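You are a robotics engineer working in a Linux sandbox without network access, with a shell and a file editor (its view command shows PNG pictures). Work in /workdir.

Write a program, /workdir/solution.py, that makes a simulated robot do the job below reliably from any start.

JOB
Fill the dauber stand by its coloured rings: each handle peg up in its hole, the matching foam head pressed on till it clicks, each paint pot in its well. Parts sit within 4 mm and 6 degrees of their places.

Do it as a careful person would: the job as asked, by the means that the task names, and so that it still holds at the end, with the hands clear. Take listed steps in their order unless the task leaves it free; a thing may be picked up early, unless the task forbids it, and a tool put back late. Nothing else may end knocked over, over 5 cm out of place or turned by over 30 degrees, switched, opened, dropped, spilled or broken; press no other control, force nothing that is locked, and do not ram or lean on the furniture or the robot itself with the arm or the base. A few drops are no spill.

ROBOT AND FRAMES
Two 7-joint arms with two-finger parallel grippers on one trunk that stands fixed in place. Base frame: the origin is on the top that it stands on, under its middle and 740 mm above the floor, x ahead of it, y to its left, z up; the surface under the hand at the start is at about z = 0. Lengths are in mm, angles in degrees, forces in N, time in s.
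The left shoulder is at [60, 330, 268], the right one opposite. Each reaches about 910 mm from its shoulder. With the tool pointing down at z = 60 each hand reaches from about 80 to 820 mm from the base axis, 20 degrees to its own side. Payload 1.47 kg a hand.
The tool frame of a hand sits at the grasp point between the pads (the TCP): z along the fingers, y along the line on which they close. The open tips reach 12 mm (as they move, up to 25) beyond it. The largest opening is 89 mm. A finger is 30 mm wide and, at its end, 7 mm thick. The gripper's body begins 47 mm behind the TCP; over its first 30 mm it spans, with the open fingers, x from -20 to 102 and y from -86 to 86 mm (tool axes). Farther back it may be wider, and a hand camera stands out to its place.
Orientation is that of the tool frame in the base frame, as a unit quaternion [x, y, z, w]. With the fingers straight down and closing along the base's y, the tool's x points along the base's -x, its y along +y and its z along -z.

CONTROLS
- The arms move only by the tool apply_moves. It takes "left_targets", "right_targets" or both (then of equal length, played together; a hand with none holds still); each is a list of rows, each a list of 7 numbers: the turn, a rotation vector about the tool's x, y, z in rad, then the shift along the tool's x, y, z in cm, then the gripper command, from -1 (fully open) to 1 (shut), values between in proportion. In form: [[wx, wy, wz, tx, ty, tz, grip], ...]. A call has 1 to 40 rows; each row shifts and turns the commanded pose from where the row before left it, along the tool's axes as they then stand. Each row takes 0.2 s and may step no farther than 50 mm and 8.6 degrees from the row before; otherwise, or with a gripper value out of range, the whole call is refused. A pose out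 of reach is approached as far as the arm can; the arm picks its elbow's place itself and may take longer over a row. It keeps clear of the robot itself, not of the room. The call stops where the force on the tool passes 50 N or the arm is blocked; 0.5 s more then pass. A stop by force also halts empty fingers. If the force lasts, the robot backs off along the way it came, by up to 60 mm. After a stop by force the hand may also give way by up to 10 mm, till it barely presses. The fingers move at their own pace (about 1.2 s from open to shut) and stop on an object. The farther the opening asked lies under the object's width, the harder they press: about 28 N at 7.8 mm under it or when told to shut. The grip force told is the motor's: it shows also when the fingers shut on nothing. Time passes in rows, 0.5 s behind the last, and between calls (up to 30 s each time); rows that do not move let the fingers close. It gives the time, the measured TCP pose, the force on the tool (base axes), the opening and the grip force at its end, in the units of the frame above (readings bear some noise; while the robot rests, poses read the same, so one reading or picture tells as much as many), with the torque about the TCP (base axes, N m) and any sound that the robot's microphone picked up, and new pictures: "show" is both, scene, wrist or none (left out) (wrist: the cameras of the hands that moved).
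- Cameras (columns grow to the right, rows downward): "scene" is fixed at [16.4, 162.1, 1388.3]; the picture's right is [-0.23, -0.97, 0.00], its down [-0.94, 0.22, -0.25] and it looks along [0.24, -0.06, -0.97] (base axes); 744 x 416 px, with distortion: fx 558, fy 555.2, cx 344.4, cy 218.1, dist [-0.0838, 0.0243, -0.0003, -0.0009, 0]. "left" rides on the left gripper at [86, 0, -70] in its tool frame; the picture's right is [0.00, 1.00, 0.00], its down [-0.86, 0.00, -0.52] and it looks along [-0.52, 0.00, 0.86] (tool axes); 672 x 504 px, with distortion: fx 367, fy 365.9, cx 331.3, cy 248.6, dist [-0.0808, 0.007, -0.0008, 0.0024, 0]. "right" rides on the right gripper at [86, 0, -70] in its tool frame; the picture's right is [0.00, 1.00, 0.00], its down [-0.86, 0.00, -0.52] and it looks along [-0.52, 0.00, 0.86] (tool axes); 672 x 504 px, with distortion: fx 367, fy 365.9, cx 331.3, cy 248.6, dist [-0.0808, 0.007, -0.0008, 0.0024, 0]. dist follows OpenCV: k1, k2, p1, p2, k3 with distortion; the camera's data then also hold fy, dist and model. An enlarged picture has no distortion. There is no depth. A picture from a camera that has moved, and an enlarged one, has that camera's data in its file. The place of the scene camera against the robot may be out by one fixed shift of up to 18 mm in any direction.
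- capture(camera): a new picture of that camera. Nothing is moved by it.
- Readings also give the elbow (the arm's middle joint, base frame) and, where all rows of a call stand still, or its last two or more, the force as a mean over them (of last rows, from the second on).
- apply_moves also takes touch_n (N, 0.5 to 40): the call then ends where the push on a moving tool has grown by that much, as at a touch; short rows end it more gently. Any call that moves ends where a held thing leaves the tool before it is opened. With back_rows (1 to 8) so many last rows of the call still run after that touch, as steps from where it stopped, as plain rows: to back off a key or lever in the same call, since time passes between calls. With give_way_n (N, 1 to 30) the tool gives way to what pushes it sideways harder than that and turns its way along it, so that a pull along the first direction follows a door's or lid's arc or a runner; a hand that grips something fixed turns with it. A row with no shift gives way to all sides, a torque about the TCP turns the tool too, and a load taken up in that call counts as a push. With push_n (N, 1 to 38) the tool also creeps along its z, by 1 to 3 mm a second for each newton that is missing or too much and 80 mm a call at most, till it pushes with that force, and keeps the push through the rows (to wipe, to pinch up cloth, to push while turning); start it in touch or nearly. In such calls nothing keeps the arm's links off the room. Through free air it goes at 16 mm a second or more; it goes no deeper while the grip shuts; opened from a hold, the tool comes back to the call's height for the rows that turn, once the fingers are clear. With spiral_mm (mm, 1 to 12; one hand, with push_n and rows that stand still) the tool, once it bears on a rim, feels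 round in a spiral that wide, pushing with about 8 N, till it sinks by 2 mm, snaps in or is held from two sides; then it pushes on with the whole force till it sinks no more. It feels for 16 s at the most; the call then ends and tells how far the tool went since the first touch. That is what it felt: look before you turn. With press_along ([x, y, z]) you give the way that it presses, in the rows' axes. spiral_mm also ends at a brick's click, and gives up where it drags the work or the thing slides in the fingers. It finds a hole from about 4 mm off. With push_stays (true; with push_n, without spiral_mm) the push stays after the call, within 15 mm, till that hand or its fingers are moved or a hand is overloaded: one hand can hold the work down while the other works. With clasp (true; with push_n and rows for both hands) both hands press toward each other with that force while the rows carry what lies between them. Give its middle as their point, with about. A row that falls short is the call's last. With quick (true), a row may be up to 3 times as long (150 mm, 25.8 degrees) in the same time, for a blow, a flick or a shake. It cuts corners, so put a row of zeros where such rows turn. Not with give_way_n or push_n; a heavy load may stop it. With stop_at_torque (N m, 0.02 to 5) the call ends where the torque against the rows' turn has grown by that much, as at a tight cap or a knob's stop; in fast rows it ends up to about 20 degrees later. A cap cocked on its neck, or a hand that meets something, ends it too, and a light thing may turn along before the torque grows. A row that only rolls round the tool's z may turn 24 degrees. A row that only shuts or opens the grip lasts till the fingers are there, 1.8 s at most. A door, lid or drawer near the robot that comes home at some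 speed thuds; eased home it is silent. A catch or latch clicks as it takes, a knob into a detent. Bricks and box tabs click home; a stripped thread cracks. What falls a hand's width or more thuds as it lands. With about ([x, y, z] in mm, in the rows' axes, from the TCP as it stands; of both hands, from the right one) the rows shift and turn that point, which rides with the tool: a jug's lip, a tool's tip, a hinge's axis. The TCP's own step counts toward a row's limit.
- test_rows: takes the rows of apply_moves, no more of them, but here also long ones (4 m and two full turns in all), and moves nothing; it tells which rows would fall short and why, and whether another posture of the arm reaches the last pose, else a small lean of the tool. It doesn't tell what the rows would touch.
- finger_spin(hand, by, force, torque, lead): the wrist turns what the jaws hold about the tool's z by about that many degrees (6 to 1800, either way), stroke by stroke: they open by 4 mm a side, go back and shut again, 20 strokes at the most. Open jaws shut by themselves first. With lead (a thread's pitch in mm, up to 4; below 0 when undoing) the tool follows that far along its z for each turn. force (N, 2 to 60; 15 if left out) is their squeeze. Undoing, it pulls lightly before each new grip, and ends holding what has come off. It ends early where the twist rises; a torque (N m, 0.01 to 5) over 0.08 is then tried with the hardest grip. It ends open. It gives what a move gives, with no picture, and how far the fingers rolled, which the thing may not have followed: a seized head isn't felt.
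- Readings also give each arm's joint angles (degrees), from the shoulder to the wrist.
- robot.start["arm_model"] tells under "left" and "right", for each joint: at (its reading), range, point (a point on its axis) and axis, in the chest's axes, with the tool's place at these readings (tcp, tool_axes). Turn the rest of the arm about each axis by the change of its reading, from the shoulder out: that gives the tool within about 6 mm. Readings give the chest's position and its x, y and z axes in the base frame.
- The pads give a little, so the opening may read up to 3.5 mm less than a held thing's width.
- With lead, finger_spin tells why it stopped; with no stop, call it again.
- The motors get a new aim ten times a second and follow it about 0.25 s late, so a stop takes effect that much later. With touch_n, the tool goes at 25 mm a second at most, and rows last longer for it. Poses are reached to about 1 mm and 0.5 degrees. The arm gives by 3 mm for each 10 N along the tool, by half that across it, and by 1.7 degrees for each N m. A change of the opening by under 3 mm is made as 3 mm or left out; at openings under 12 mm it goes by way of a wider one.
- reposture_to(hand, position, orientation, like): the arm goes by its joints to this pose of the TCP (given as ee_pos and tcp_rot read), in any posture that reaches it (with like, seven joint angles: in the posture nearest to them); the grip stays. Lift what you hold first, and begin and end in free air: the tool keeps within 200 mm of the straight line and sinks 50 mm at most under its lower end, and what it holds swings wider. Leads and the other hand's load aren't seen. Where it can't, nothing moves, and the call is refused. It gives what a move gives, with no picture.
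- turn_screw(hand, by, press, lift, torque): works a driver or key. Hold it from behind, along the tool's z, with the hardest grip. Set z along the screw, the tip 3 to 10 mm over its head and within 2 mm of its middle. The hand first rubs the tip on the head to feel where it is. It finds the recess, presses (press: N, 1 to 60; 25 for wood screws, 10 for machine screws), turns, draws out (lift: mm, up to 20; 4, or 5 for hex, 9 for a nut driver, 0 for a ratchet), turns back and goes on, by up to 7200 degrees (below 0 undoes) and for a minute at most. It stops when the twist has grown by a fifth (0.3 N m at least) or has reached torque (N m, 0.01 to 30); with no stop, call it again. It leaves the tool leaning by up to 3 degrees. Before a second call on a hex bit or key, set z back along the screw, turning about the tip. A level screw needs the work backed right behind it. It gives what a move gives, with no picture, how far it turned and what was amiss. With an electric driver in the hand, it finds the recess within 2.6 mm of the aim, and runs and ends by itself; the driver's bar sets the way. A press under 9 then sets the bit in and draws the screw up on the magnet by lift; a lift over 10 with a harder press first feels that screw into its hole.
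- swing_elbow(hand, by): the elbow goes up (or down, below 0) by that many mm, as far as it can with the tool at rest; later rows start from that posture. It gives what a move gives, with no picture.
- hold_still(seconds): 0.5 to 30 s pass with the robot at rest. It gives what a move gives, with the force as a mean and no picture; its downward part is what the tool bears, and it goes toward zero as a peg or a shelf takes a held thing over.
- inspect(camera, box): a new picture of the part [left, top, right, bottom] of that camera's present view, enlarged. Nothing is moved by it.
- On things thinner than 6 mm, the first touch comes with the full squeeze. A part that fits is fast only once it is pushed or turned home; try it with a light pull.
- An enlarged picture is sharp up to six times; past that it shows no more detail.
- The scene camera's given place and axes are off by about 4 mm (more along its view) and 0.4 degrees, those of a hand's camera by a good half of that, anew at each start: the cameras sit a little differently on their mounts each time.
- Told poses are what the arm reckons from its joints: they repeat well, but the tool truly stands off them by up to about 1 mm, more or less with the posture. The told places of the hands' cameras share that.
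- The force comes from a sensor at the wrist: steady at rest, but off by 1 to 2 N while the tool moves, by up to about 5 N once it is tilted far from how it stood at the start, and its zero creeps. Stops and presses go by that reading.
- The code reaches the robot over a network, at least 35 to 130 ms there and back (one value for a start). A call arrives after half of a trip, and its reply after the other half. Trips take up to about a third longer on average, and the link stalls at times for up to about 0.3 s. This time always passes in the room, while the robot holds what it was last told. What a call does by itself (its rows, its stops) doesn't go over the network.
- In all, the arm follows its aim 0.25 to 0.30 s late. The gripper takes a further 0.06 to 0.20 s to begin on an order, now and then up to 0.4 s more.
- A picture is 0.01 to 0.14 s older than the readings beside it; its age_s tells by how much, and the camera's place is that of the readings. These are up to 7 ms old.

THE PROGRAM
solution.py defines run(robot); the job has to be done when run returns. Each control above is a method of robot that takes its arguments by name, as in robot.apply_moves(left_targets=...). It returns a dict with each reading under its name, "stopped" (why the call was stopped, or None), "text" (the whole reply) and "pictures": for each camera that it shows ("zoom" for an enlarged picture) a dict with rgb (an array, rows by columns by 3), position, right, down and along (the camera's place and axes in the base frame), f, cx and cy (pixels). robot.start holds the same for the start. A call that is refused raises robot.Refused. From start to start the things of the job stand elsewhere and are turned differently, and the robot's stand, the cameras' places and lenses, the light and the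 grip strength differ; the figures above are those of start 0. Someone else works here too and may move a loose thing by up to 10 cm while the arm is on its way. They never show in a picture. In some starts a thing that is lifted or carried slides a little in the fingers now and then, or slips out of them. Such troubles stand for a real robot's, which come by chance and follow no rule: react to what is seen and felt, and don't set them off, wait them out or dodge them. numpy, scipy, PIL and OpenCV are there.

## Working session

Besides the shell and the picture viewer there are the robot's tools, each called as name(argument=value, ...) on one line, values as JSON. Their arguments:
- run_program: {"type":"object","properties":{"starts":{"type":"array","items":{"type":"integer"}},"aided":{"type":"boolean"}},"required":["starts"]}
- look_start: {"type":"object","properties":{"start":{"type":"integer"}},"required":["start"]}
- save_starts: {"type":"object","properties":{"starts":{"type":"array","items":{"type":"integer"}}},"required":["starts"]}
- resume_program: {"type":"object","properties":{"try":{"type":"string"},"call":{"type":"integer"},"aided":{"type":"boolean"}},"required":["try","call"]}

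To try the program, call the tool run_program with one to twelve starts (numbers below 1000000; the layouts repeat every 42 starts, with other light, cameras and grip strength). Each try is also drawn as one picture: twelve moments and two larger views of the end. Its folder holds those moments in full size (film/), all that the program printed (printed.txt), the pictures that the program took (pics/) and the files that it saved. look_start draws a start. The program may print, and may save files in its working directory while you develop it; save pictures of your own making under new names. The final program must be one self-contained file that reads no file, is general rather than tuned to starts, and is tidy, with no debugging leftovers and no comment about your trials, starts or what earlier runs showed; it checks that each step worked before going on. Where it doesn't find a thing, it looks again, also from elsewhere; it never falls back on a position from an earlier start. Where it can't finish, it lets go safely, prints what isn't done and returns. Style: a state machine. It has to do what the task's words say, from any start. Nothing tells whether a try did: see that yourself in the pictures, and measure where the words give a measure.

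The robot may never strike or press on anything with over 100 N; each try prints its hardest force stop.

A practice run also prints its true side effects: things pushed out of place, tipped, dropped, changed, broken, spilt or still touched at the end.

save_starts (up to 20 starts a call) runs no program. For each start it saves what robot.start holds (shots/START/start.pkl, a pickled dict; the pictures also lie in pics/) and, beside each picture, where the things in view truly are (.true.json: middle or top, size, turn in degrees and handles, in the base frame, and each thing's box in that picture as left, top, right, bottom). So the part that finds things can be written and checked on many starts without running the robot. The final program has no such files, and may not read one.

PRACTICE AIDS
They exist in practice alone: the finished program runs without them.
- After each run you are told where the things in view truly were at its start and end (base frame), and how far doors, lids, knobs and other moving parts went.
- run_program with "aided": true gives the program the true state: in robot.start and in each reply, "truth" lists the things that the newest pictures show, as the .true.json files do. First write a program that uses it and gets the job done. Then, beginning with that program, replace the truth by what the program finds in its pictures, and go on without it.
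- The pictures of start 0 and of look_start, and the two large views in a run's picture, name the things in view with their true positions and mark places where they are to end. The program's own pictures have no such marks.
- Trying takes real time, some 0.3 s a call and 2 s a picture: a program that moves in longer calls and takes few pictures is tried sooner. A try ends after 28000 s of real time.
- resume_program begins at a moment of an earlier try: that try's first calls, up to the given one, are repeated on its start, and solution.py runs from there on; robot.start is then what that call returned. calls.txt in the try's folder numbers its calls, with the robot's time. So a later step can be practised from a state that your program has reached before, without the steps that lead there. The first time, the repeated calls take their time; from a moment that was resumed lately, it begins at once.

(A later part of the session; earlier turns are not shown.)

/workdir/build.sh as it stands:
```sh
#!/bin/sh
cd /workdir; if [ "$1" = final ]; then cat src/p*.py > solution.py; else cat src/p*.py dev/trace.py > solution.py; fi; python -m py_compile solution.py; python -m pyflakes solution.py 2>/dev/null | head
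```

```bash
cd /workdir; cat src/p4_rig.py src/p5_plan.py
```

```text
# ---------------------------------------------------------------------------------------- motion

class Setback(Exception):
    """A step could not be planned, or it did not end as it should."""


# A pose to work at, the pose in free air from which it is approached, and a posture for that.
Way = namedtuple("Way", "goal hover posture cost")


class Rig:
    ROW_MM, ROW_DEGREES = 46.0, 8.3
    TRANSIT_GAP = 15.0              # room kept around a hand on its way
    LANES_X = (330.0, 440.0)        # lanes this far ahead are clear of the trunk
    FREE_Z = 190.0                  # from this height on, a hand passes over everything
    WORK_GAP = 1.0                  # room needed where it takes or puts a part (twice that while planning ahead)
    WITHDRAWAL = 54.0               # and on this much of the way back from there

    def __init__(self, robot):
        self.robot = robot
        self.reading = robot.start
        chest = np.array(robot.start["chest position"])
        self.arms = {hand: Arm(robot.start["arm_model"][hand], chest) for hand in HANDS}
        centres, radii = self.body("left")
        leftmost = max((centres[:, 1] + radii).max(), self.arms["left"].shoulder[1] + 90.0)
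        self.room = Room({hand: arm.shoulder for hand, arm in self.arms.items()}, leftmost)
        self.aim = {hand: self.measured(hand) for hand in HANDS}
        self.opening = dict.fromkeys(HANDS, FULL_OPENING)
        self.load = dict.fromkeys(HANDS)        # balls around the held part, in the tool frame
        self.heard = []

    # -- readings

    def measured(self, hand):
        return Pose(np.array(self.reading[hand + "_ee_pos"]),
                    Rotation.from_quat(self.reading[hand + "_tcp_rot"]).as_matrix())

    def joints(self, hand):
        return np.radians(self.reading[hand + "_joint angles"])

    def width(self, hand):
        return self.reading[hand + "_width"]

    def heard_click(self):
        return any("snap" in sound or "click" in sound for sound in self.heard)

    def call(self, control, **arguments):
        try:
            self.reading = getattr(self.robot, control)(**arguments)
        except self.robot.Refused as refusal:
            raise Setback(f"{control} was refused: {refusal}") from refusal
        self.heard += [line for line in self.reading["text"].splitlines() if line.startswith("heard")]
        return self.reading

    # -- plain moves

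    def rows(self, hand, path):
        grip = 1.0 - 2.0 * self.opening[hand] / FULL_OPENING
        rows, last = [], self.aim[hand]
        for p, R in zip(*path):
            rows.append([*rotvec_of(last.R.T @ R).tolist(), *(last.R.T @ (p - last.p) / 10.0).tolist(), grip])
            last = Pose(p, R)
        return rows

    def path(self, start, legs, step=ROW_MM):
        """The poses, row by row, along some legs (pose, laps)."""
        pieces = []
        for number, (goal, laps) in enumerate(legs, 1):
            moves = laps or not (np.allclose(goal.p, start.p) and np.allclose(goal.R, start.R))
            if moves or (number == len(legs) and not pieces):
                pieces.append(between(start, goal, steps_between(start, goal, step, self.ROW_DEGREES, laps), laps))
            start = goal
        return Pose(*(np.concatenate(column) for column in zip(*pieces)))

    def drive(self, hand, path, **options):
        """Run along a path; False if the arm was stopped or fell short."""
        rows = self.rows(hand, path)
        for first in range(0, len(rows), 40):
            reply = self.call("apply_moves", **{hand + "_targets": rows[first:first + 40]}, **options)
            if reply["stopped"] or "out of reach" in reply["text"]:
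                self.aim[hand] = self.measured(hand)
                return False
        self.aim[hand] = Pose(path.p[-1], path.R[-1])
        return True

    def line(self, hand, goal, step=ROW_MM, **options):
        return self.drive(hand, self.path(self.aim[hand], [(goal, 0)], step), **options)

    def shift(self, hand, by, step=ROW_MM, **options):
        aim = self.aim[hand]
        return self.line(hand, Pose(aim.p + by, aim.R), step, **options)

    def grip(self, hand, opening):
        self.opening[hand] = opening
        self.shift(hand, np.zeros(3))
        return self.width(hand)

    def sink_to(self, hand, goal):
        """Come down to a pose closely, in stages that each make up for half of what the last one missed."""
        for height in (12.0, 6.0, 0.0):
            stage = goal.p + height * UP
            self.must(self.line(hand, Pose(stage, goal.R), 8.0), hand)
            self.aim[hand] = Pose((stage + self.measured(hand).p) / 2, goal.R)

    def photograph(self, hand):
        """The hand camera's picture data, taken at rest."""
        self.shift(hand, np.zeros(3), show="wrist")
        self.aim[hand] = self.measured(hand)
        return self.reading["pictures"][hand]

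    def in_reach(self, hand, path):
        """The robot's own word on whether it can run a path without meeting itself."""
        rows = self.rows(hand, path)
        return "every row is in reach" in self.robot.test_rows(**{hand + "_targets": rows[:40]})["text"]

    # -- clearance

    def hand_shape(self, hand, opening=None):
        """The hand with what it holds."""
        if self.load[hand] is not None:
            return np.vstack([hand_balls(self.width(hand)), self.load[hand]])
        return hand_balls(self.opening[hand] if opening is None else opening)

    def body(self, hand):
        """Balls that wrap an arm and its hand as they now stand: centres and radii."""
        centres, radii, tool = self.arms[hand].balls(self.joints(hand)[None])
        balls = hand_balls(self.width(hand))
        balls = np.vstack([balls[balls[:, 3] > 0], [0.0, 0.0, 0.0, 55.0]])
        return np.vstack([centres[0], tool.p + balls[:, :3] @ tool.R[0].T]), np.append(radii, balls[:, 3])

    def arm_clearance(self, hand, postures, ahead=False):
        """For each posture, the least room around the arm's links, and (unless planning ahead) to the other arm."""
        room, other = self.room, HANDS[hand == "left"]
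        centres, radii, tool = self.arms[hand].balls(postures)
        gaps = np.min([room.gap_to_things(centres) - 10.0, room.gap_to_trunk(centres), room.gap_to_walls(centres),
                       room.gap_to_pedestal(centres, other)], axis=0)
        gaps[:, -4:] = np.minimum(gaps[:, -4:], room.gap_to_pedestal(centres[:, -4:], hand) + 5.0)
        if ahead:
            return (gaps - radii).min(axis=1)
        hand_part = np.array([[0, 0, -20, 50], [0, 40, -80, 55], [0, -40, -80, 55], [85, 0, -85, 35], [0, 0, -150, 60.0]])
        centres = np.concatenate([centres, tool.p[:, None] + hand_part[:, :3] @ tool.R.transpose(0, 2, 1)], axis=1)
        theirs, their_radii = self.body(other)
        apart = (np.linalg.norm(centres[:, :, None] - theirs, axis=-1) - their_radii).min(axis=2)
        return np.minimum((gaps - radii).min(axis=1), (apart - np.append(radii, hand_part[:, 3])).min(axis=1) - 10.0)

    def is_clear(self, hand, start, postures, tight_ends=()):
        """Whether a run of postures keeps its distance; less room will do near those ends (0, -1) that are tight."""
        postures = np.vstack([start, postures])
        postures = np.insert(postures, np.arange(1, len(postures)), (postures[1:] + postures[:-1]) / 2, axis=0)
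        tool = self.arms[hand].forward(postures)[2]
        around_hand, wanted = self.room.hand_clearance(tool, self.hand_shape(hand)), self.TRANSIT_GAP
        for end in tight_ends:
            away = (np.linalg.norm((tool.p - tool.p[end])[:, :2], axis=1)
                    + 60.0 * np.linalg.norm(tool.R - tool.R[end], axis=(1, 2)))
            wanted = np.minimum(wanted, min(around_hand[end], 5.0) - 1.5 + 0.12 * away)
        around_arm = self.arm_clearance(hand, postures)
        return np.all(around_hand >= wanted) and around_arm.min() >= min(0.0, around_arm[0] - 1.5)

    # -- planning

    def strain(self, hand, postures, goals, hovers, ahead=False):
        """How ill some postures at the hover poses suit the work below and the way up; infinite if not at all."""
        arm = self.arms[hand]
        above = Pose(np.maximum(hovers.p, [-np.inf, -np.inf, self.FREE_Z]), hovers.R)
        halfway = Pose((hovers.p + above.p) / 2, hovers.R)
        risen = arm.slide(postures, hovers, halfway)
        stages = np.vstack([arm.slide(postures, hovers, goals), postures, risen, arm.slide(risen, halfway, above)])
        errors = np.linalg.norm(arm.forward(stages)[2].p - np.vstack([goals.p, hovers.p, halfway.p, above.p]),
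                                axis=1)
        room = np.where((errors < 3.0) & (arm.slack(stages) > 3.0), self.arm_clearance(hand, stages, ahead), -1.0)
        room, awkwardness = room.reshape(4, -1), arm.awkwardness(stages).reshape(4, -1)
        least = room[:2].min(axis=0)
        strain = awkwardness.max(axis=0) + 0.25 * np.maximum(0.0, 40.0 - least) + 30.0 * (room.min(axis=0) < 0.0)
        return np.where(least < 0.0, np.inf, strain)

    def ways(self, hand, goals, hovers, penalties, opening, skip=(), ahead=False, keep=6):
        """The best ways to work at one of some poses, cheapest first."""
        if not len(goals.p):
            return []
        arm, balls = self.arms[hand], hand_balls(opening)
        gaps = np.min([self.room.hand_clearance(Pose(goals.p + back * unit(hovers.p - goals.p), goals.R), balls, skip)
                       for back in np.linspace(0.0, self.WITHDRAWAL, 4)], axis=0)
        aloft = self.room.hand_clearance(hovers, self.hand_shape(hand, opening))
        costs = np.asarray(penalties, float) + 2.0 * np.maximum(0.0, 8.0 - gaps)
        usable = np.flatnonzero((gaps >= self.WORK_GAP * (1 + ahead)) & (aloft >= 5.0))
        usable = usable[np.argsort(costs[usable], kind="stable")]
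        ways = []
        for first in range(0, len(usable), 48):
            batch = usable[first:first + 48]
            if len(ways) >= keep and costs[batch[0]] > ways[keep - 1].cost:
                break
            index, postures = arm.postures_for(select(goals, batch))
            if not len(index):
                continue
            index = batch[index]
            goal, hover = select(goals, index), select(hovers, index)
            postures = arm.slide(postures, goal, hover)
            total = (costs[index] + self.strain(hand, postures, goal, hover, ahead)
                     + 0.04 * np.degrees(np.abs(postures - self.joints(hand)).max(axis=1)))
            for choice in np.unique(index[np.isfinite(total)]):
                best = np.argmin(np.where(index == choice, total, np.inf))
                ways.append(Way(select(goals, choice), select(hovers, choice), postures[best], total[best]))
            ways.sort(key=lambda way: way.cost)
        return ways[:keep]

    def exits(self, hand, pose, posture, z):
        """Clear ways from a pose to the height z, straight up or to a lane in front: (stops, last posture)."""
        arm, (x, y, low), upright = self.arms[hand], pose.p, tool_axes(yaw_of(pose.R))
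        lane_y = np.clip(y, arm.shoulder[1] - 380.0, arm.shoulder[1] + 380.0)
        near, far = (Pose(np.array([lane_x, lane_y, z]), upright) for lane_x in self.LANES_X)
        above, lifted = np.array([x, y, z]), Pose(np.array([x, y, min(z, low + 80.0)]), pose.R)
        for stops in ([Pose(above, pose.R)], [Pose(above, upright)], [lifted, near], [lifted, far], [near],
                      [Pose(np.append(near.p[:2], low), pose.R), near]):
            postures = arm.follow(posture, self.path(pose, [(stop, 0) for stop in stops]))
            if postures is not None and self.is_clear(hand, posture, postures, (0,)):
                yield stops, postures[-1]

    def crossings(self, hand, way, heights):
        """Pairs of a way out of the present pose and a way (backwards) into the hover pose."""
        for z in heights:
            entries = list(islice(self.exits(hand, way.hover, way.posture, z), 3))
            if entries:
                yield from product(islice(self.exits(hand, self.aim[hand], self.joints(hand), z), 3), entries)

    def routes(self, hand, way):
        """Legs to the hover pose, the plainest first; the wrist may turn either way round."""
        start = self.aim[hand]
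        top = max(start.p[2], way.hover.p[2])
        turns = (0, -1 if wrapped(yaw_of(way.hover.R) - yaw_of(start.R)) > 0 else 1)
        for laps in turns:
            yield [(way.hover, laps)]
        for (out, _), (back, _) in self.crossings(hand, way, top + np.array([0.0, 45.0, 100.0, 170.0])):
            for laps in turns:
                yield [(stop, laps * (stop is back[-1])) for stop in out + back[::-1] + [way.hover]]

    def travel_by_rows(self, hand, way):
        arm, posture = self.arms[hand], self.joints(hand)
        goal, hover = select(way.goal, None), select(way.hover, None)
        limit = self.strain(hand, way.posture[None], goal, hover)[0] + 8.0
        for legs in self.routes(hand, way):
            path = self.path(self.aim[hand], legs)
            postures = arm.follow(posture, path)
            if (postures is not None and self.strain(hand, postures[-1:], goal, hover)[0] < limit
                    and self.is_clear(hand, posture, postures, (0, -1)) and self.in_reach(hand, path)):
                self.must(self.drive(hand, path), hand)
                return True
        return False

    def travel_by_joints(self, hand, way):
        """Change the posture high above the table, then come down."""
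        top = max(self.aim[hand].p[2], way.hover.p[2])
        for (out, first), (back, last) in self.crossings(hand, way, np.unique(np.maximum(top, [230.0, 290.0, 360.0]))):
            rise = self.path(self.aim[hand], [(stop, 0) for stop in out])
            if not (self.is_clear(hand, first, np.linspace(first, last, 25)) and self.in_reach(hand, rise)):
                continue
            self.must(self.drive(hand, rise), hand)
            try:
                self.call("reposture_to", hand=hand, position=back[-1].p.tolist(), like=np.degrees(last).tolist(),
                          orientation=Rotation.from_matrix(back[-1].R).as_quat().tolist())
            except Setback:
                return False
            self.aim[hand] = self.measured(hand) if self.reading["stopped"] else back[-1]
            self.must(not self.reading["stopped"], hand)
            return self.travel_by_rows(hand, way)
        return False

    def must(self, arrived, hand):
        if not arrived:
            raise Setback(f"the {hand} arm was stopped on its way: {self.reading['stopped'] or 'out of reach'}")

    def rise(self, hand):
        """Lift the hand slowly, its fingers as they are, from where no route can be foreseen; False if that isn't safe."""
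        start, opening = self.aim[hand], self.opening[hand]
        if self.load[hand] is None:
            self.opening[hand] = min(self.width(hand), FULL_OPENING)
        top = Pose(start.p + 70.0 * UP, start.R)
        path, postures = self.path(start, [(top, 0)], 12.0), self.arms[hand].slide(self.joints(hand)[None], start, top)
        risen = (start.p[2] < self.FREE_Z and self.room.hand_clearance(path, self.hand_shape(hand)).min() > 0.0
                 and self.arm_clearance(hand, postures)[0] > 0.0 and self.in_reach(hand, path) and self.drive(hand, path))
        self.opening[hand] = opening
        return risen

    def travel(self, hand, ways):
        """Go to the hover pose of the first way that works out, and return that way."""
        for way in ways:
            if self.travel_by_rows(hand, way) or self.travel_by_joints(hand, way):
                descent = self.path(self.aim[hand], [(way.goal, 0)])
                if np.allclose(way.goal.p, way.hover.p) or self.in_reach(hand, descent):
                    return way
        if ways and self.rise(hand):
            return self.travel(hand, ways)
        raise Setback(f"no way for the {hand} hand")

    def go_to_any(self, hand, poses, penalties=None):
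        """Go to one of some poses in free air, the earlier ones preferred."""
        goals = Pose(*(np.array(column) for column in zip(*poses)))
        penalties = np.arange(len(poses)) if penalties is None else penalties
        return self.travel(hand, self.ways(hand, goals, goals, penalties, self.opening[hand]))



# ---------------------------------------------------------------------------------------- taking and putting

# Where on its axis a part is gripped; the openings for reaching round it and for holding it; the least and most that
# the fingers read on it.  The usual grip is first; a handle is taken by its shaft only where it lies.
Grip = namedtuple("Grip", "height wide tight least most")
GRIPS = {"handle": [Grip(83.0, 36.0, 12.2, 14.0, 22.0),
                    *(Grip(height, 20.0, 0.0, 6.0, 15.0) for height in (50.0, 39.0, 28.0, 17.0, 6.0))],
         "head": [Grip(25.0, 56.0, 20.0, 24.0, 43.0)],
         "pot": [Grip(35.0, 50.0, 26.0, 30.0, 37.0)]}

# How far above its place a part is lined up, how deep it goes in, and with what force.
Seating = namedtuple("Seating", "hover depth push")
SEATINGS = {"handle": Seating(48.0, 32.0, 5.0), "head": Seating(35.0, 10.0, 16.0), "pot": Seating(32.0, 12.0, 5.0)}


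class Errand(Enum):
    """Where a part is brought: to its place, or to a free spot where it is taken anew."""
    HOME = auto()
    STANDING = auto()
    LYING = auto()
    UPSIDE_DOWN = auto()

    @property
    def tilt(self):
        return {Errand.LYING: 89.0, Errand.UPSIDE_DOWN: 180.0}.get(self, 0.0)


Plan = namedtuple("Plan", "errand hand grip pitch")     # the pitch is the tool's lean against the part's axis


class Planner:
    """Chooses the hand, the grip and the errand for a part."""
    YAWS = np.arange(0.0, 360.0, 15.0)
    LEANS = (0, 12, -12, 18, 24, -24, 35, -35, 45, -45, 55, -55, 62, -62)
    PAD = np.array([0.0, 0.0, 10.0])    # the middle of the pads, in the tool's frame
    STANDOFF = 70.0                     # from a grip back to the pose from which the part is measured
    TOO_COSTLY = 110.0

    def __init__(self, rig, eyes):
        self.rig, self.room, self.eyes = rig, rig.room, eyes

    def grasps(self, part, plan):
        """Tool poses that take a part as planned, their hover poses and their penalties.

        A low part is taken by the pads' corner, and higher still where a finger would meet the board.
        """
        grip, centre = plan.grip, placed(part.pose, plan.grip.height * UP)
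        R = (frame_around(part.axis) if part.tilt > 5.0 else np.eye(3)) @ tool_axes(self.YAWS, plan.pitch)
        R = R[(R[:, 2, 2] < -math.cos(math.radians(63.0))) & (np.abs(R[:, 2, 1]) < 0.24)]
        floor = part.middle[2] - part.solid.rest_height(part.axis)
        floors = [floor, BOARD_TOP] if floor < BOARD_TOP - 3.0 else [floor]
        R, floors = np.tile(R, (len(floors), 1, 1)), np.repeat(floors, len(R))
        to_corner = np.outer(np.sign(R[:, 2, 0]), [-15.0, 0.0, 0.0]) + fingertip(max(grip.least, 18.0)) * UP - self.PAD
        depths = centre[2] - floors - 3.0 - np.abs(R[:, 2, 1]) * (grip.wide / 2 + 7.0)
        share = np.clip(1.0 + depths / (to_corner * R[:, 2]).sum(axis=1), 0.0, 0.7)
        p = centre - np.einsum("nij,nj->ni", R, self.PAD + share[:, None] * to_corner)
        back = UP if part.profile == "handle in socket" else -R[:, :, 2]
        penalties = 20.0 * np.abs(R[:, 2, 1]) + 25.0 * (1.0 + R[:, 2, 2]) + 30.0 * share ** 2
        return Pose(p, R), Pose(p + self.STANDOFF * back, R), penalties

    def pick_ways(self, part, plan, ahead=False):
        return self.rig.ways(plan.hand, *self.grasps(part, plan), plan.grip.wide, [part], ahead)

    def floors(self, part, errand):
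        """The spots on which an errand may end, with their penalties."""
        home = self.eyes.home_of(part).p
        if errand is Errand.HOME:
            return home[None], np.zeros(1)
        if part.kind == "handle" and errand is Errand.STANDING:
            spots = np.array([[*xy, BOARD_TOP] for xy in self.room.sockets]).reshape(-1, 3)
            return spots, 0.02 * np.linalg.norm(spots - home, axis=1)
        spots, gaps = self.room.free_spots([part])
        detours = np.linalg.norm(spots - home, axis=1) + np.linalg.norm(spots - part.middle, axis=1)
        off_centre = np.maximum(0.0, np.abs(spots[:, 1]) - 150.0)      # the other hand may have to take over
        penalties = 0.25 * np.maximum(0.0, 110.0 - gaps) + 0.02 * detours + (0.03 if part.tilt > 5.0 else 0.2) * off_centre
        best = [index for index in np.argsort(penalties)[:12] if gaps[index] > part.solid.middle[2] + 23.0]
        return spots[best], penalties[best]

    @staticmethod
    def setting(part, held, R, floor):
        """The tool's pose at which a held part rests on a spot."""
        middle = floor + part.solid.rest_height(R @ held.R[:, 2]) * UP
        return Pose(middle - R @ placed(held, part.solid.middle), R)

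    def place_ways(self, part, plan, held, ahead=False):
        axis, tilt = held.R[:, 2], plan.errand.tilt
        pitch = math.degrees(math.atan2(-axis[0], -axis[2]))
        lean = pitch - math.copysign(tilt, pitch)
        if tilt:                            # a part that is let go a little askew settles by itself
            attitudes = [(tool_axes(0.0, lean), 0.0), (tool_axes(0.0, lean - math.copysign(6.0, lean)), 6.0)]
        else:
            attitudes = [(righting(tool_axes(0.0, lean) @ axis) @ tool_axes(0.0, lean), 0.0)]
        options = [(*self.setting(part, held, spin @ R, floor), detour + askew)
                   for floor, detour in zip(*self.floors(part, plan.errand))
                   for R, askew in attitudes for spin in about_z(self.YAWS)]
        if not options:
            return []
        p, R, penalties = (np.array(column) for column in zip(*options))
        goals, hovers = Pose(p, R), Pose(p + SEATINGS[part.kind].hover * UP, R)
        if plan.errand is Errand.LYING:     # the next grasp comes in over the part's top end
            approaches = goals.p + 90.0 * goals.R @ axis + 60.0 * UP
            penalties += 0.6 * np.maximum(0.0, 80.0 - self.room.gap_to_things(approaches, [part]))
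        return self.rig.ways(plan.hand, goals, hovers, penalties, GRIPS[part.kind][0].wide, [part], ahead)

    def errands(self, part):
        """What may be done with a part as it rests, the most direct first, with the leans to put it down at."""
        if part.tilt < 5.0:
            yield Errand.HOME, self.LEANS[:7]
        elif part.kind == "handle":
            yield Errand.HOME, [lean for lean in self.LEANS if lean <= 35]
        yield Errand.STANDING, self.LEANS
        if part.tilt > 45.0:
            yield Errand.LYING, self.LEANS
        if part.tilt > 135.0:
            yield Errand.UPSIDE_DOWN, self.LEANS[:3]

    def plan(self, part, hands, failures):
        """The cheapest plan for the most direct errand; each failure of an errand, or a hand and pitch, adds to its cost."""
        grips = GRIPS[part.kind] if part.tilt > 45.0 else GRIPS[part.kind][:1]
        for errand, leans in self.errands(part):
            best, least = None, self.TOO_COSTLY
            for hand, grip, lean in product(hands, grips, leans):
                plan = Plan(errand, hand, grip, lean + math.copysign(errand.tilt, lean))
                cost = (12.0 * hands.index(hand) + 3.0 * grips.index(grip)
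                        + 30.0 * failures[hand, plan.pitch] + 15.0 * failures[errand])
                if part.tilt < 45.0:        # a very low or a raised camera sees little of what is under the part
                    cost += max(0.3 * lean, 1.5 * (lean - 20.0), -0.6 * lean)
                picks = cost + 8.0 < least and self.pick_ways(part, plan, ahead=True)
                if picks and cost + picks[0].cost < least:
                    puts = self.place_ways(part, plan, relative(picks[0].goal, part.pose), ahead=True)
                    if puts and cost + picks[0].cost + puts[0].cost < least:
                        best, least = plan, cost + picks[0].cost + puts[0].cost
            if best:
                return best
        failures.clear()
        raise Setback(f"no hand can get at the {part.name}")
```

```bash
cd /workdir; cat src/p6_job.py; cat dev/trace.py
```

```text
# ---------------------------------------------------------------------------------------- the job

class State(Enum):
    SURVEY = auto()         # find the stand and the board
    SWEEP = auto()          # calibrate the cameras on the stand's rings, and look for the parts
    CHOOSE = auto()         # the next part: handles, then heads, then pots
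    SEARCH = auto()         # look for a missing part from more sides
    APPROACH = auto()       # hover at the part and measure it
    GRASP = auto()
    CARRY = auto()
    ALIGN = auto()          # measure the part in the hand against its place
    INSERT = auto()
    SET_DOWN = auto()       # on a free spot, to take the part anew
    RELEASE = auto()        # let go and see that the part stays
    RECOVER = auto()
    GIVE_UP = auto()        # put down a part that can be brought nowhere
    INSPECT = auto()        # look over the filled stand
    FINISH = auto()
    DONE = auto()


class Job:
    SETBACKS = 8                # after so many, a part is given up
    TURNS = 14                  # and after so many turns
    OVERSHOOT = 16.0            # how far past its place a part is lowered, should it not bear before
    FEELERS = np.vstack([np.zeros(3), 1.15 * circle(6), [[2.4, 0.0, 0.0], [-2.4, 0.0, 0.0]]])
    SURVEY_Y = {"right": (-220.0, -100.0, -340.0), "left": (220.0, 100.0, 160.0)}

    def __init__(self, robot):
        self.rig = Rig(robot)
        self.room = self.rig.room
        self.room.parts = {(kind, colour): Part(kind, colour) for kind in KINDS for colour in range(len(COLOURS))}
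        self.eyes = Eyes(self.room)
        self.planner = Planner(self.rig, self.eyes)
        self.hand, self.parked = "right", set()
        self.pictures = []                      # of the survey and the sweep
        self.surveyed = False
        self.inspections = 0
        self.setbacks, self.turns = Counter(), Counter()    # by part; under None, of the survey
        self.failures = defaultdict(Counter)                # by part: the errands, hands and pitches that failed
        self.part = self.plan = self.way = None
        self.held = None                        # the part's pose in the tool's frame, while it is held
        self.retries = self.misfits = 0         # since the part was gripped: all setbacks, and those at its place

    def run(self):
        state = State.SURVEY
        while state is not State.DONE:
            state = self.step(state)

    def step(self, state):
        try:
            return getattr(self, state.name.lower())()
        except (Setback, ValueError) as setback:    # a ValueError comes from a fit that has too little to go by
            print(f"{state.name.lower()}: {setback}")
            return State.DONE if state is State.FINISH else State.RECOVER

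    # -- looking and making room

    def look(self):
        hand, rig = self.hand, self.rig
        data = rig.photograph(hand)
        return Picture(data, self.eyes.cameras[hand], rig.measured(hand).p, rig.width(hand))

    def view(self, target, yaw, distance=300.0, slants=(22.0, 35.0, 10.0)):
        """A picture of a target, from as near to a side as the arm can get."""
        mount, poses, penalties = self.eyes.cameras[self.hand].mount, [], []
        if self.held is None:
            self.rig.opening[self.hand] = FULL_OPENING
        for rank, slant in enumerate(slants):
            for aside in (0, 20, -20, 40, -40, 70, -70, 110, -110, 180):
                R = tool_axes(yaw + aside, slant - Camera.TILT)
                poses.append(Pose(target - R @ (mount.p + distance * mount.R[:, 2]), R))
                penalties.append(0.25 * abs(aside) + 3.0 * rank)
        self.rig.go_to_any(self.hand, poses, penalties)
        return self.look()

    def views(self, targets, distance=300.0):
        """Pictures of those (target, yaw) that can be had, each by the hand on its side."""
        for target, yaw in targets:
            try:
                self.use(self.hands_for(target)[0])
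                yield self.view(target, yaw, distance)
            except Setback as setback:
                print(f"a view is left out: {setback}")

    def vantages(self, hand):
        """Targets that cover a hand's half of the table: its end of the board, and the strip by the robot."""
        side = 1.0 if hand == "left" else -1.0
        end = np.append(self.room.board.xy + [0.0, side * 300.0], 30.0)
        return [(end, 180.0), (end, 180.0 - side * 110.0), (np.array([80.0, side * 140.0, 30.0]), 180.0)]

    def hands_for(self, point):
        """Both hands, the one that suits a point better first."""
        y = point[1] + (70.0 if self.hand == "left" else -70.0)
        return HANDS if y > 0 else HANDS[::-1]

    def park(self, hand):
        rig, (_, wall) = self.rig, self.room.wall_limits()
        ys = (wall - 165.0, wall - 215.0) if hand == "left" else (-720.0, -560.0)
        poses = [Pose(np.array([x, y, 320.0]), tool_axes(yaw)) for y in ys for x in (330.0, 380.0)
                 for yaw in range(0, 360, 45)]
        rig.opening[hand] = FULL_OPENING
        rig.go_to_any(hand, poses, 4.0 * (np.arange(len(poses)) // 8))
        self.parked.add(hand)

    def use(self, hand):
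        other = HANDS[hand == "left"]
        if other not in self.parked:
            self.park(other)
        self.parked.discard(hand)
        self.hand = hand

    # -- getting to know the table

    def survey(self):
        """Each hand looks down from high above its half; the right one then makes room for the left."""
        self.pictures = []
        for hand in HANDS[::-1]:
            if hand == "left" or self.setbacks[None]:
                self.use(hand)
            y = self.SURVEY_Y[hand][self.setbacks[None] % 3]
            self.rig.go_to_any(hand, [Pose(np.array([400.0, y + aside, z]), tool_axes(180.0, -14.0))
                                      for aside in (0.0, -50.0, -100.0, -150.0, -200.0) for z in (350.0, 320.0)])
            self.pictures.append(self.look())
        if not self.eyes.find_stand(self.pictures):
            raise Setback("the stand is not in view")
        self.eyes.find_board(self.pictures)
        return State.SWEEP

    def sweep(self):
        for hand, yaws in (("left", (180.0, 110.0, 40.0)), ("right", (180.0, 250.0, 320.0))):
            self.use(hand)
            middle = np.append(self.room.stand.xy, 40.0)
            pictures = [self.view(middle, yaw, 290.0, (20.0, 28.0)) for yaw in yaws]
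            if not self.eyes.calibrate(self.eyes.cameras[hand], pictures):
                raise Setback("the views of the stand's rings don't agree")
            self.pictures += [*pictures, *self.views(self.vantages(hand))]
            for picture in self.pictures:
                picture.classify()
            self.eyes.find_board(self.pictures)
        self.eyes.scan(self.pictures)
        self.pictures, self.surveyed = [], True
        return State.CHOOSE

    def is_due(self, part):
        """Whether a part is still to be placed and can be."""
        if part.placed or self.setbacks[part] >= self.SETBACKS or self.turns[part] >= self.TURNS:
            return False
        return part.kind != "head" or self.room.parts["handle", part.colour].placed

    def choose(self):
        due = [part for part in self.room.parts.values() if self.is_due(part)]
        if not due:
            self.part = None
            return State.INSPECT

        def rank(part):
            setbacks = self.setbacks[part]
            turn_of_kind = KINDS.index(part.kind) + len(KINDS) * (setbacks >= self.SETBACKS // 2)
            if not part.score:      # a part whose place is unknown could be in the way of any other
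                return (-1 if setbacks < 2 else turn_of_kind), setbacks, 0, 0.0
            distance = math.dist(part.middle, self.rig.aim[self.hand].p)
            return turn_of_kind, setbacks, self.hands_for(part.middle)[0] != self.hand, distance

        self.part, self.plan = min(due, key=rank), None
        self.turns[self.part] += 1
        return State.APPROACH if self.part.score else State.SEARCH

    def search(self):
        """Look where the part was last, then all over the table, from other sides each time."""
        part, turn_by = self.part, 75.0 * self.setbacks[self.part]
        targets = [] if part.pose is None else [(np.append(part.middle[:2], 30.0), yaw) for yaw in (180.0, 70.0, 290.0)]
        for hand in (self.hand, HANDS[self.hand == "left"]):
            side = 1.0 if hand == "left" else -1.0
            spots = ((90.0, 110.0), (90.0, 380.0), (-110.0, 380.0), (-170.0, 130.0))
            targets += [(np.append(self.room.board.xy + [x, side * y], 30.0), 200.0) for x, y in spots]
            targets += [(np.array([60.0, side * y, 30.0]), 200.0) for y in (130.0, 480.0)]
        for picture in self.views([(target, yaw + turn_by) for target, yaw in targets], 260.0):
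            self.eyes.review(picture)
            if part.score or self.is_home(part, picture, Eyes.SURE - Eyes.SECOND_VIEW):
                return State.CHOOSE
        raise Setback(f"the {part.name} is nowhere to be seen")

    def is_home(self, part, picture, least):
        """Whether a picture shows a part in its place; a head counts only once it has clicked."""
        find, share = self.eyes.at_home(part, picture)
        if share > 0.4 and find.score >= least and (part.kind != "head" or part.clicked):
            part.adopt(find, [])
            part.placed = True
        return part.placed

    # -- one part

    def approach(self):
        part, rig = self.part, self.rig
        plan = self.plan = self.planner.plan(part, self.hands_for(part.middle), self.failures[part])
        self.use(plan.hand)
        rig.opening[self.hand] = plan.grip.wide
        way = rig.travel(self.hand, self.planner.pick_ways(part, plan))
        planned_at, planned_for, picture = part.middle, part.axis, self.look()
        there = self.eyes.examine(part, picture)
        self.eyes.review(picture)
        if not there:
            print(f"the {part.name} is not where it was seen")
        if not there or angle_between(part.axis, planned_for) > 10.0:
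            return State.CHOOSE
        goals, hovers, _ = self.planner.grasps(part, plan)
        if not len(goals.p):
            return State.CHOOSE
        raised = (goals.p - part.middle)[:, 2] - (way.goal.p - planned_at)[2]
        same = np.argmin(np.linalg.norm(goals.R - way.goal.R, axis=(1, 2)) + 0.01 * np.abs(raised))
        goal, hover = select(goals, same), select(hovers, same)
        gaps = self.room.hand_clearance(between(hover, goal, 5), hand_balls(plan.grip.wide), [part])
        if math.dist(goal.p, way.goal.p) > 15.0 or gaps.min() < 0.5:
            return State.CHOOSE
        self.way = way._replace(goal=goal, hover=hover)
        return State.GRASP

    def holds(self):
        return self.plan.grip.least < self.rig.width(self.hand) < self.plan.grip.most

    def grasp(self):
        part, rig, hand, grip = self.part, self.rig, self.hand, self.plan.grip
        rig.must(rig.line(hand, self.way.hover), hand)
        reached = rig.line(hand, self.way.goal, touch_n=6.0)
        if reached:
            rig.grip(hand, grip.tight)
        if not (reached and self.holds()):
            rig.grip(hand, grip.wide)
            rig.line(hand, self.way.hover)
            part.views = []
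            raise Setback(f"the fingers {'missed' if reached else 'met something above'} the {part.name}")
        gripped = relative(rig.measured(hand), part.pose)
        R = frame_around(gripped.R[:, 2] * [1.0, 0.0, 1.0])     # the pads centre the part and set it straight
        self.note_held(Pose(placed(gripped, grip.height * UP) * [1.0, 0.0, 1.0] - grip.height * R[:, 2], R))
        if part.profile == "handle in socket":
            self.room.sockets.append(part.pose.p[:2])
        part.profile, part.pillars, part.views = part.kind, [], []
        self.retries = self.misfits = 0
        for errand in Errand:
            del self.failures[part][errand]
        rig.must(rig.line(hand, self.way.hover, 20.0), hand)
        return State.CARRY

    def note_held(self, held):
        self.held = held
        self.rig.load[self.hand] = None if held is None else np.array(
            [[*placed(held, height * UP), radius] for height, radius in self.part.balls()])

    def carry(self):
        if not self.holds():
            raise Setback(f"the {self.part.name} has slipped out")
        self.way = self.rig.travel(self.hand, self.planner.place_ways(self.part, self.plan, self.held))
        return State.ALIGN

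    def align(self):
        part, rig, hand, errand = self.part, self.rig, self.hand, self.plan.errand
        floor = joined(self.way.goal, self.held)
        floor = placed(floor, part.solid.middle) - part.solid.rest_height(floor.R[:, 2]) * UP
        for _ in range(3):
            picture = self.look()
            if not self.holds():
                raise Setback(f"the {part.name} has slipped out")
            find = self.eyes.in_hand(part, picture, self.held, rig.width(hand))
            if find.score >= Eyes.LIKELY:
                self.note_held(find.pose)
            now = joined(picture.tool, self.held)
            if errand is Errand.HOME:
                picture.cover(placed(now, part.solid.rim_points))
                if not self.sees_place(picture):
                    return self.find_stand_again()
                floor = self.eyes.home_of(part).p
            R = picture.tool.R if errand.tilt else righting(now.R[:, 2]) @ picture.tool.R
            goal = self.planner.setting(part, self.held, R, floor)
            hover = Pose(goal.p + SEATINGS[part.kind].hover * UP, R)
            off = math.dist(hover.p, picture.tool.p)
            if off > 25.0:
                raise Setback(f"the {part.name} is far from where it was brought")
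            self.way = self.way._replace(goal=goal, hover=hover)
            if off < 4.0:
                break
            rig.must(rig.line(hand, hover), hand)
        into_socket = part.kind == "handle" and errand is Errand.STANDING
        return State.INSERT if errand is Errand.HOME or into_socket else State.SET_DOWN

    def sees_place(self, picture):
        """Measure the stand, and for a head its peg; False if they aren't about where they were."""
        if not self.eyes.track_stand(picture):
            return False
        if self.part.kind == "head":
            handle = self.room.parts["handle", self.part.colour]
            find, _ = self.eyes.at_home(handle, picture)
            if find.score >= Eyes.POSSIBLE:
                handle.put(find.pose)
        return True

    def find_stand_again(self):
        picture = self.view(np.append(self.room.stand.xy, 40.0), yaw_of(self.rig.aim[self.hand].R), 340.0)
        self.eyes.find_stand([picture])
        raise Setback("the stand was not where it had been")

    def lower(self, aside, push):
        """Lower the held part till it bears, and tell how far it then is above where it should rest."""
        goal = self.way.goal
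        self.rig.line(self.hand, Pose(goal.p + aside - self.OVERSHOOT * UP, goal.R), 3.0, touch_n=push)
        return self.rig.measured(self.hand).p[2] - goal.p[2]

    def insert(self):
        """Lower the part till it is home; where it meets a rim, lift it and try a little to each side."""
        part, rig, hand, goal, seating = self.part, self.rig, self.hand, self.way.goal, SEATINGS[self.part.kind]
        rig.heard.clear()
        for aside in (1.0 + 0.5 * self.misfits) * self.FEELERS @ about_z(yaw_of(goal.R)).T:
            rig.sink_to(hand, Pose(goal.p + aside + (seating.depth + 4.0) * UP, goal.R))
            short = self.lower(aside, seating.push)
            bears = 3.0 - self.OVERSHOOT < short < seating.depth + 5.0
            is_in = bears and short < min(seating.depth / 2, 7.0)
            if part.kind == "head":
                if is_in and not rig.heard_click():
                    self.lower(aside, 1.8 * seating.push)
                is_in = part.clicked = rig.heard_click()
            if is_in:
                return State.RELEASE
            if not (bears and self.holds()):
                break
        self.misfits += 1
        rig.line(hand, self.way.hover, 15.0)
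        raise Setback(f"the {part.name} did not go home; it stopped {short:.0f} mm above its place")

    def set_down(self):
        short = self.lower(np.zeros(3), 4.0)
        if short > 12.0:
            self.rig.line(self.hand, self.way.hover, 15.0)
            raise Setback(f"something is under the {self.part.name}")
        return State.RELEASE

    def let_go(self):
        rig, hand = self.rig, self.hand
        self.part.put(joined(rig.measured(hand), self.held))
        rig.grip(hand, GRIPS[self.part.kind][0].wide)
        self.note_held(None)
        rig.must(rig.shift(hand, Rig.WITHDRAWAL * UP, 20.0), hand)

    def release(self):
        part = self.part
        self.let_go()
        errand, self.plan, picture = self.plan.errand, None, self.look()
        if errand is not Errand.HOME:
            if part.kind == "handle" and errand is Errand.STANDING:
                self.room.sockets = [xy for xy in self.room.sockets if math.dist(xy, part.pose.p[:2]) > SOCKET_RADIUS]
            self.eyes.examine(part, picture)
        elif not self.is_home(part, picture, Eyes.GONE):
            raise Setback(f"the {part.name} is not in its place")
        return State.CHOOSE

    def recover(self):
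        """Count the setback, and take up the work at a step that fits how things now stand."""
        self.setbacks[self.part] += 1
        if self.part is None:
            return State.SURVEY if not self.surveyed and self.setbacks[None] < 5 else State.FINISH
        if self.held is None:
            if self.plan is None:       # nothing could be done with the part as it was seen: look at it anew
                self.part.lose()
            else:
                self.failures[self.part].update([self.plan.errand, (self.plan.hand, self.plan.pitch)])
            return State.CHOOSE
        if not self.holds():
            below = joined(self.rig.measured(self.hand), self.held)
            self.part.put(Pose(np.append(below.p[:2], self.room.floor_at(below.p)), np.eye(3)))
            self.part.lose()
            self.note_held(None)
            return State.CHOOSE
        self.retries += 1
        if self.retries > 5:
            return State.GIVE_UP
        if self.plan.errand is Errand.HOME and self.retries > 2:
            self.plan = self.plan._replace(errand=Errand.STANDING)
            self.failures[self.part][self.plan.hand, self.plan.pitch] += 2
        return State.CARRY

    def give_up(self):
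        """Put the held part down right where the hand is."""
        rig, hand = self.rig, self.hand
        try:
            rig.shift(hand, -rig.aim[hand].p[2] * UP, touch_n=4.0)
        finally:
            self.let_go()
        return State.CHOOSE

    # -- the end

    def inspect(self):
        """See from two sides that all that was placed still is."""
        self.inspections += 1
        middle = np.append(self.room.stand.xy, 70.0)
        pictures = [self.view(middle, yaw, 300.0, (35.0, 22.0)) for yaw in (0.0, 120.0 if self.hand == "left" else 240.0)]
        if not any(self.eyes.track_stand(picture) for picture in pictures):
            self.eyes.find_stand(pictures)
        for part in self.room.parts.values():
            sightings = [self.eyes.at_home(part, picture) for picture in pictures] if part.placed else []
            scores = [find.score for find, share in sightings if share > 0.6]
            if scores and max(scores) < Eyes.GONE:
                print(f"the {part.name} is no longer in its place")
                part.lose()
        undone = any(self.is_due(part) for part in self.room.parts.values())
        return State.CHOOSE if undone and self.inspections < 3 else State.FINISH

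    def finish(self):
        undone = [part.name for part in self.room.parts.values() if not part.placed]
        print("Not done: " + ", ".join(undone) if undone else "The stand is filled.")
        self.park(self.hand)
        return State.DONE


def run(robot):
    Job(robot).run()


# ---- development trace (not part of the final program)
import time as _time, traceback as _tb
def run(robot):
    np.set_printoptions(precision=1,suppress=True,linewidth=200)
    F=open('trace.txt','w'); truth={}; n=[0]
    def log(*a): F.write(' '.join(map(str,a))+'\n'); F.flush()
    job=Job(robot); rig,eyes,room=job.rig,job.eyes,job.room
    def err(part,pose=None):
        name=f"{COLOURS[part.colour]} "+{'handle':'dauber handle','head':'foam head','pot':'paint pot'}[part.kind] if part.colour<5 else ''
        t=truth.get(name); pose=pose or part.pose
        if pose is None: return 'nopose'
        m=placed(pose,part.solid.middle); s=f"{m} tilt {angle_between(pose.R[:,2],UP):.1f}"
        return s+(f" ERR {m-t['centre']} /{t['tilt']}" if t else '')
    call0=rig.call
    def call(control,**k):
        r=call0(control,**k)
        for t in r.get('truth',[]) or []: truth[t['name']]=t
        h=job.hand; notes=[l for l in r['text'].splitlines() if l.startswith(('heard','note','spiral')) or 'out of reach' in l]
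        if r['stopped'] or notes or control!='apply_moves' or 'push_n' in k:
            log('    call',control,{a:b for a,b in k.items() if 'targets' not in a and a not in('position','orientation','like')},'t',r['time'],'stopped:',r['stopped'],notes,'z',rig.measured(h).p,'w',rig.width(h),'F',r[h+'_ft_force'])
            if 'push_n' in k: log('      ',r['text'][:300].replace('\n',' | '))
        return r
    rig.call=call
    tr0=robot.test_rows
    def in_reach(hand,path):
        t=tr0(**{hand+'_targets':rig.rows(hand,path)[:40]})['text']
        if 'every row' not in t: log('    test_rows',path.p[-1],t[:400])
        return 'every row is in reach' in t
    rig.in_reach=in_reach
    ph0=rig.photograph
    def ph(h):
        a=rig.aim[h]; d=ph0(h); n[0]+=1; m=rig.measured(h)
        log(f"    pic {n[0]} {h} tcp {m.p.tolist()} w {rig.width(h)} yaw {yaw_of(m.R):.0f} lean {math.degrees(math.asin(-m.R[2,0])):.0f} track {np.linalg.norm(a.p-m.p):.1f} {np.degrees(np.linalg.norm(rotvec_of(a.R.T@m.R))):.2f}"); return d
    rig.photograph=ph
    def wrap(o,name,f):
        g=getattr(o,name)
        def w(*a,**k):
            r=g(*a,**k); log('   ',name,f(r,*a)); return r
        setattr(o,name,w)
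    wrap(eyes,'examine',lambda r,p,pic:f"{r} {p.score:.2f} {p.profile} v{len(p.views)} {err(p)}")
    wrap(eyes,'in_hand',lambda r,p,pic,held,w:f"{r.score:.2f} foot {r.pose.p} was {held.p} axis {np.degrees(r.pose.R[:2,2])} was {np.degrees(held.R[:2,2])} {err(p,joined(pic.tool,r.pose))}")
    wrap(eyes,'at_home',lambda r,p,pic:f"{p.name} {r[0].score:.2f} share {r[1]:.2f} {err(p,r[0].pose)}")
    wrap(eyes,'track_stand',lambda r,pic:f"{r} {room.stand.xy.round(2).tolist()} {room.stand.yaw:.2f}")
    wrap(eyes,'calibrate',lambda r,c,pics:f"{r} {room.stand.xy.round(2).tolist()} {room.stand.yaw:.2f} mount {c.mount.p.round(3).tolist()} {np.degrees(rotvec_of(c.told_mount.R.T@c.mount.R)).round(4).tolist()} cast {c.cast.round(4).tolist()} board {room.board.xy.round(1).tolist()}")
    wrap(job.planner,'plan',lambda r,p,h,fl:f"{r.hand} pitch {r.pitch} {r.errand.name} at {r.grip.height}")
    wrap(rig,'sink_to',lambda r,h,g:f"{rig.measured(h).p-g.p} t {rig.reading['time']}")
    sc0=eyes.scan; known={}
    def scan(pics):
        sc0(pics)
        for p in room.parts.values():
            k=(round(p.score,2),None if p.pose is None else tuple(p.middle.round()))
            if known.get(p)!=k and not p.placed and (p is not job.part or len(pics)>1 or not known.get(p,(0,))[0]): log('      seen',p.name,f"{p.score:.2f} v{len(p.views)}",err(p))
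            known[p]=k
    eyes.scan=scan
    st0=job.step
    def step(s):
        t=_time.process_time(); log(s.name,job.part.name if job.part else '',f"t {rig.reading['time']}")
        try: r=st0(s)
        except Exception: log(_tb.format_exc()); raise
        if r is State.RECOVER: log('  !! SETBACK')
        if _time.process_time()-t>6: log(f'    cpu {_time.process_time()-t:.0f}')
        return r
    job.step=step
    import builtins
    def pr(*a): log('  >>',*a); builtins.print(*a)
    globals()['print']=pr
    job.run(); log('END',rig.reading['time'],'cpu',_time.process_time())
```

```bash
cd /workdir; ./build.sh; cd dev; time OMP_NUM_THREADS=1 python sim.py 0 3 10 13 17 22 2>&1 | tail -30 | cut -c1-200
```

```text
0 t 391 rep 3 cpu 16 l12 l0 l0 l12 l12 r0 r0 r0 r24 r24 r24 r24 r24 r18 l24
3 t 402 rep 2 cpu 15 l12 l0 l0 l12 l12 r0 r0 r0 r18 l12 l24 l18 r24 r24 r24
10 t 423 rep 3 cpu 27 l12 l0 l0 l12 l12 r0 r12 r0 r-134L r-55S r0 r24 r24 r24 r24 l24 l24
13 t 405 rep 1 cpu 18 l0 l0 l0 l12 l12 r0 r18 r24 r0 r12 r18 r24 r-62S l24 l24 l24
17 t 435 rep 5 cpu 22 l12 l12 l0 l18 l18 r0 r18 r0 r12 r-62S r0 r18 r24 r0S l18 l24 r18
      1x [] a view is left out: no way for the left hand
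22 t 452 rep 3 cpu 26 l12 l0 l0 l12 l12 r0 r-134L r-62S r0 r0 r18 r24 r24 r24 r-62S r24 l24 l18
real	1m9.822s
user	2m3.434s
sys	0m2.728s
```

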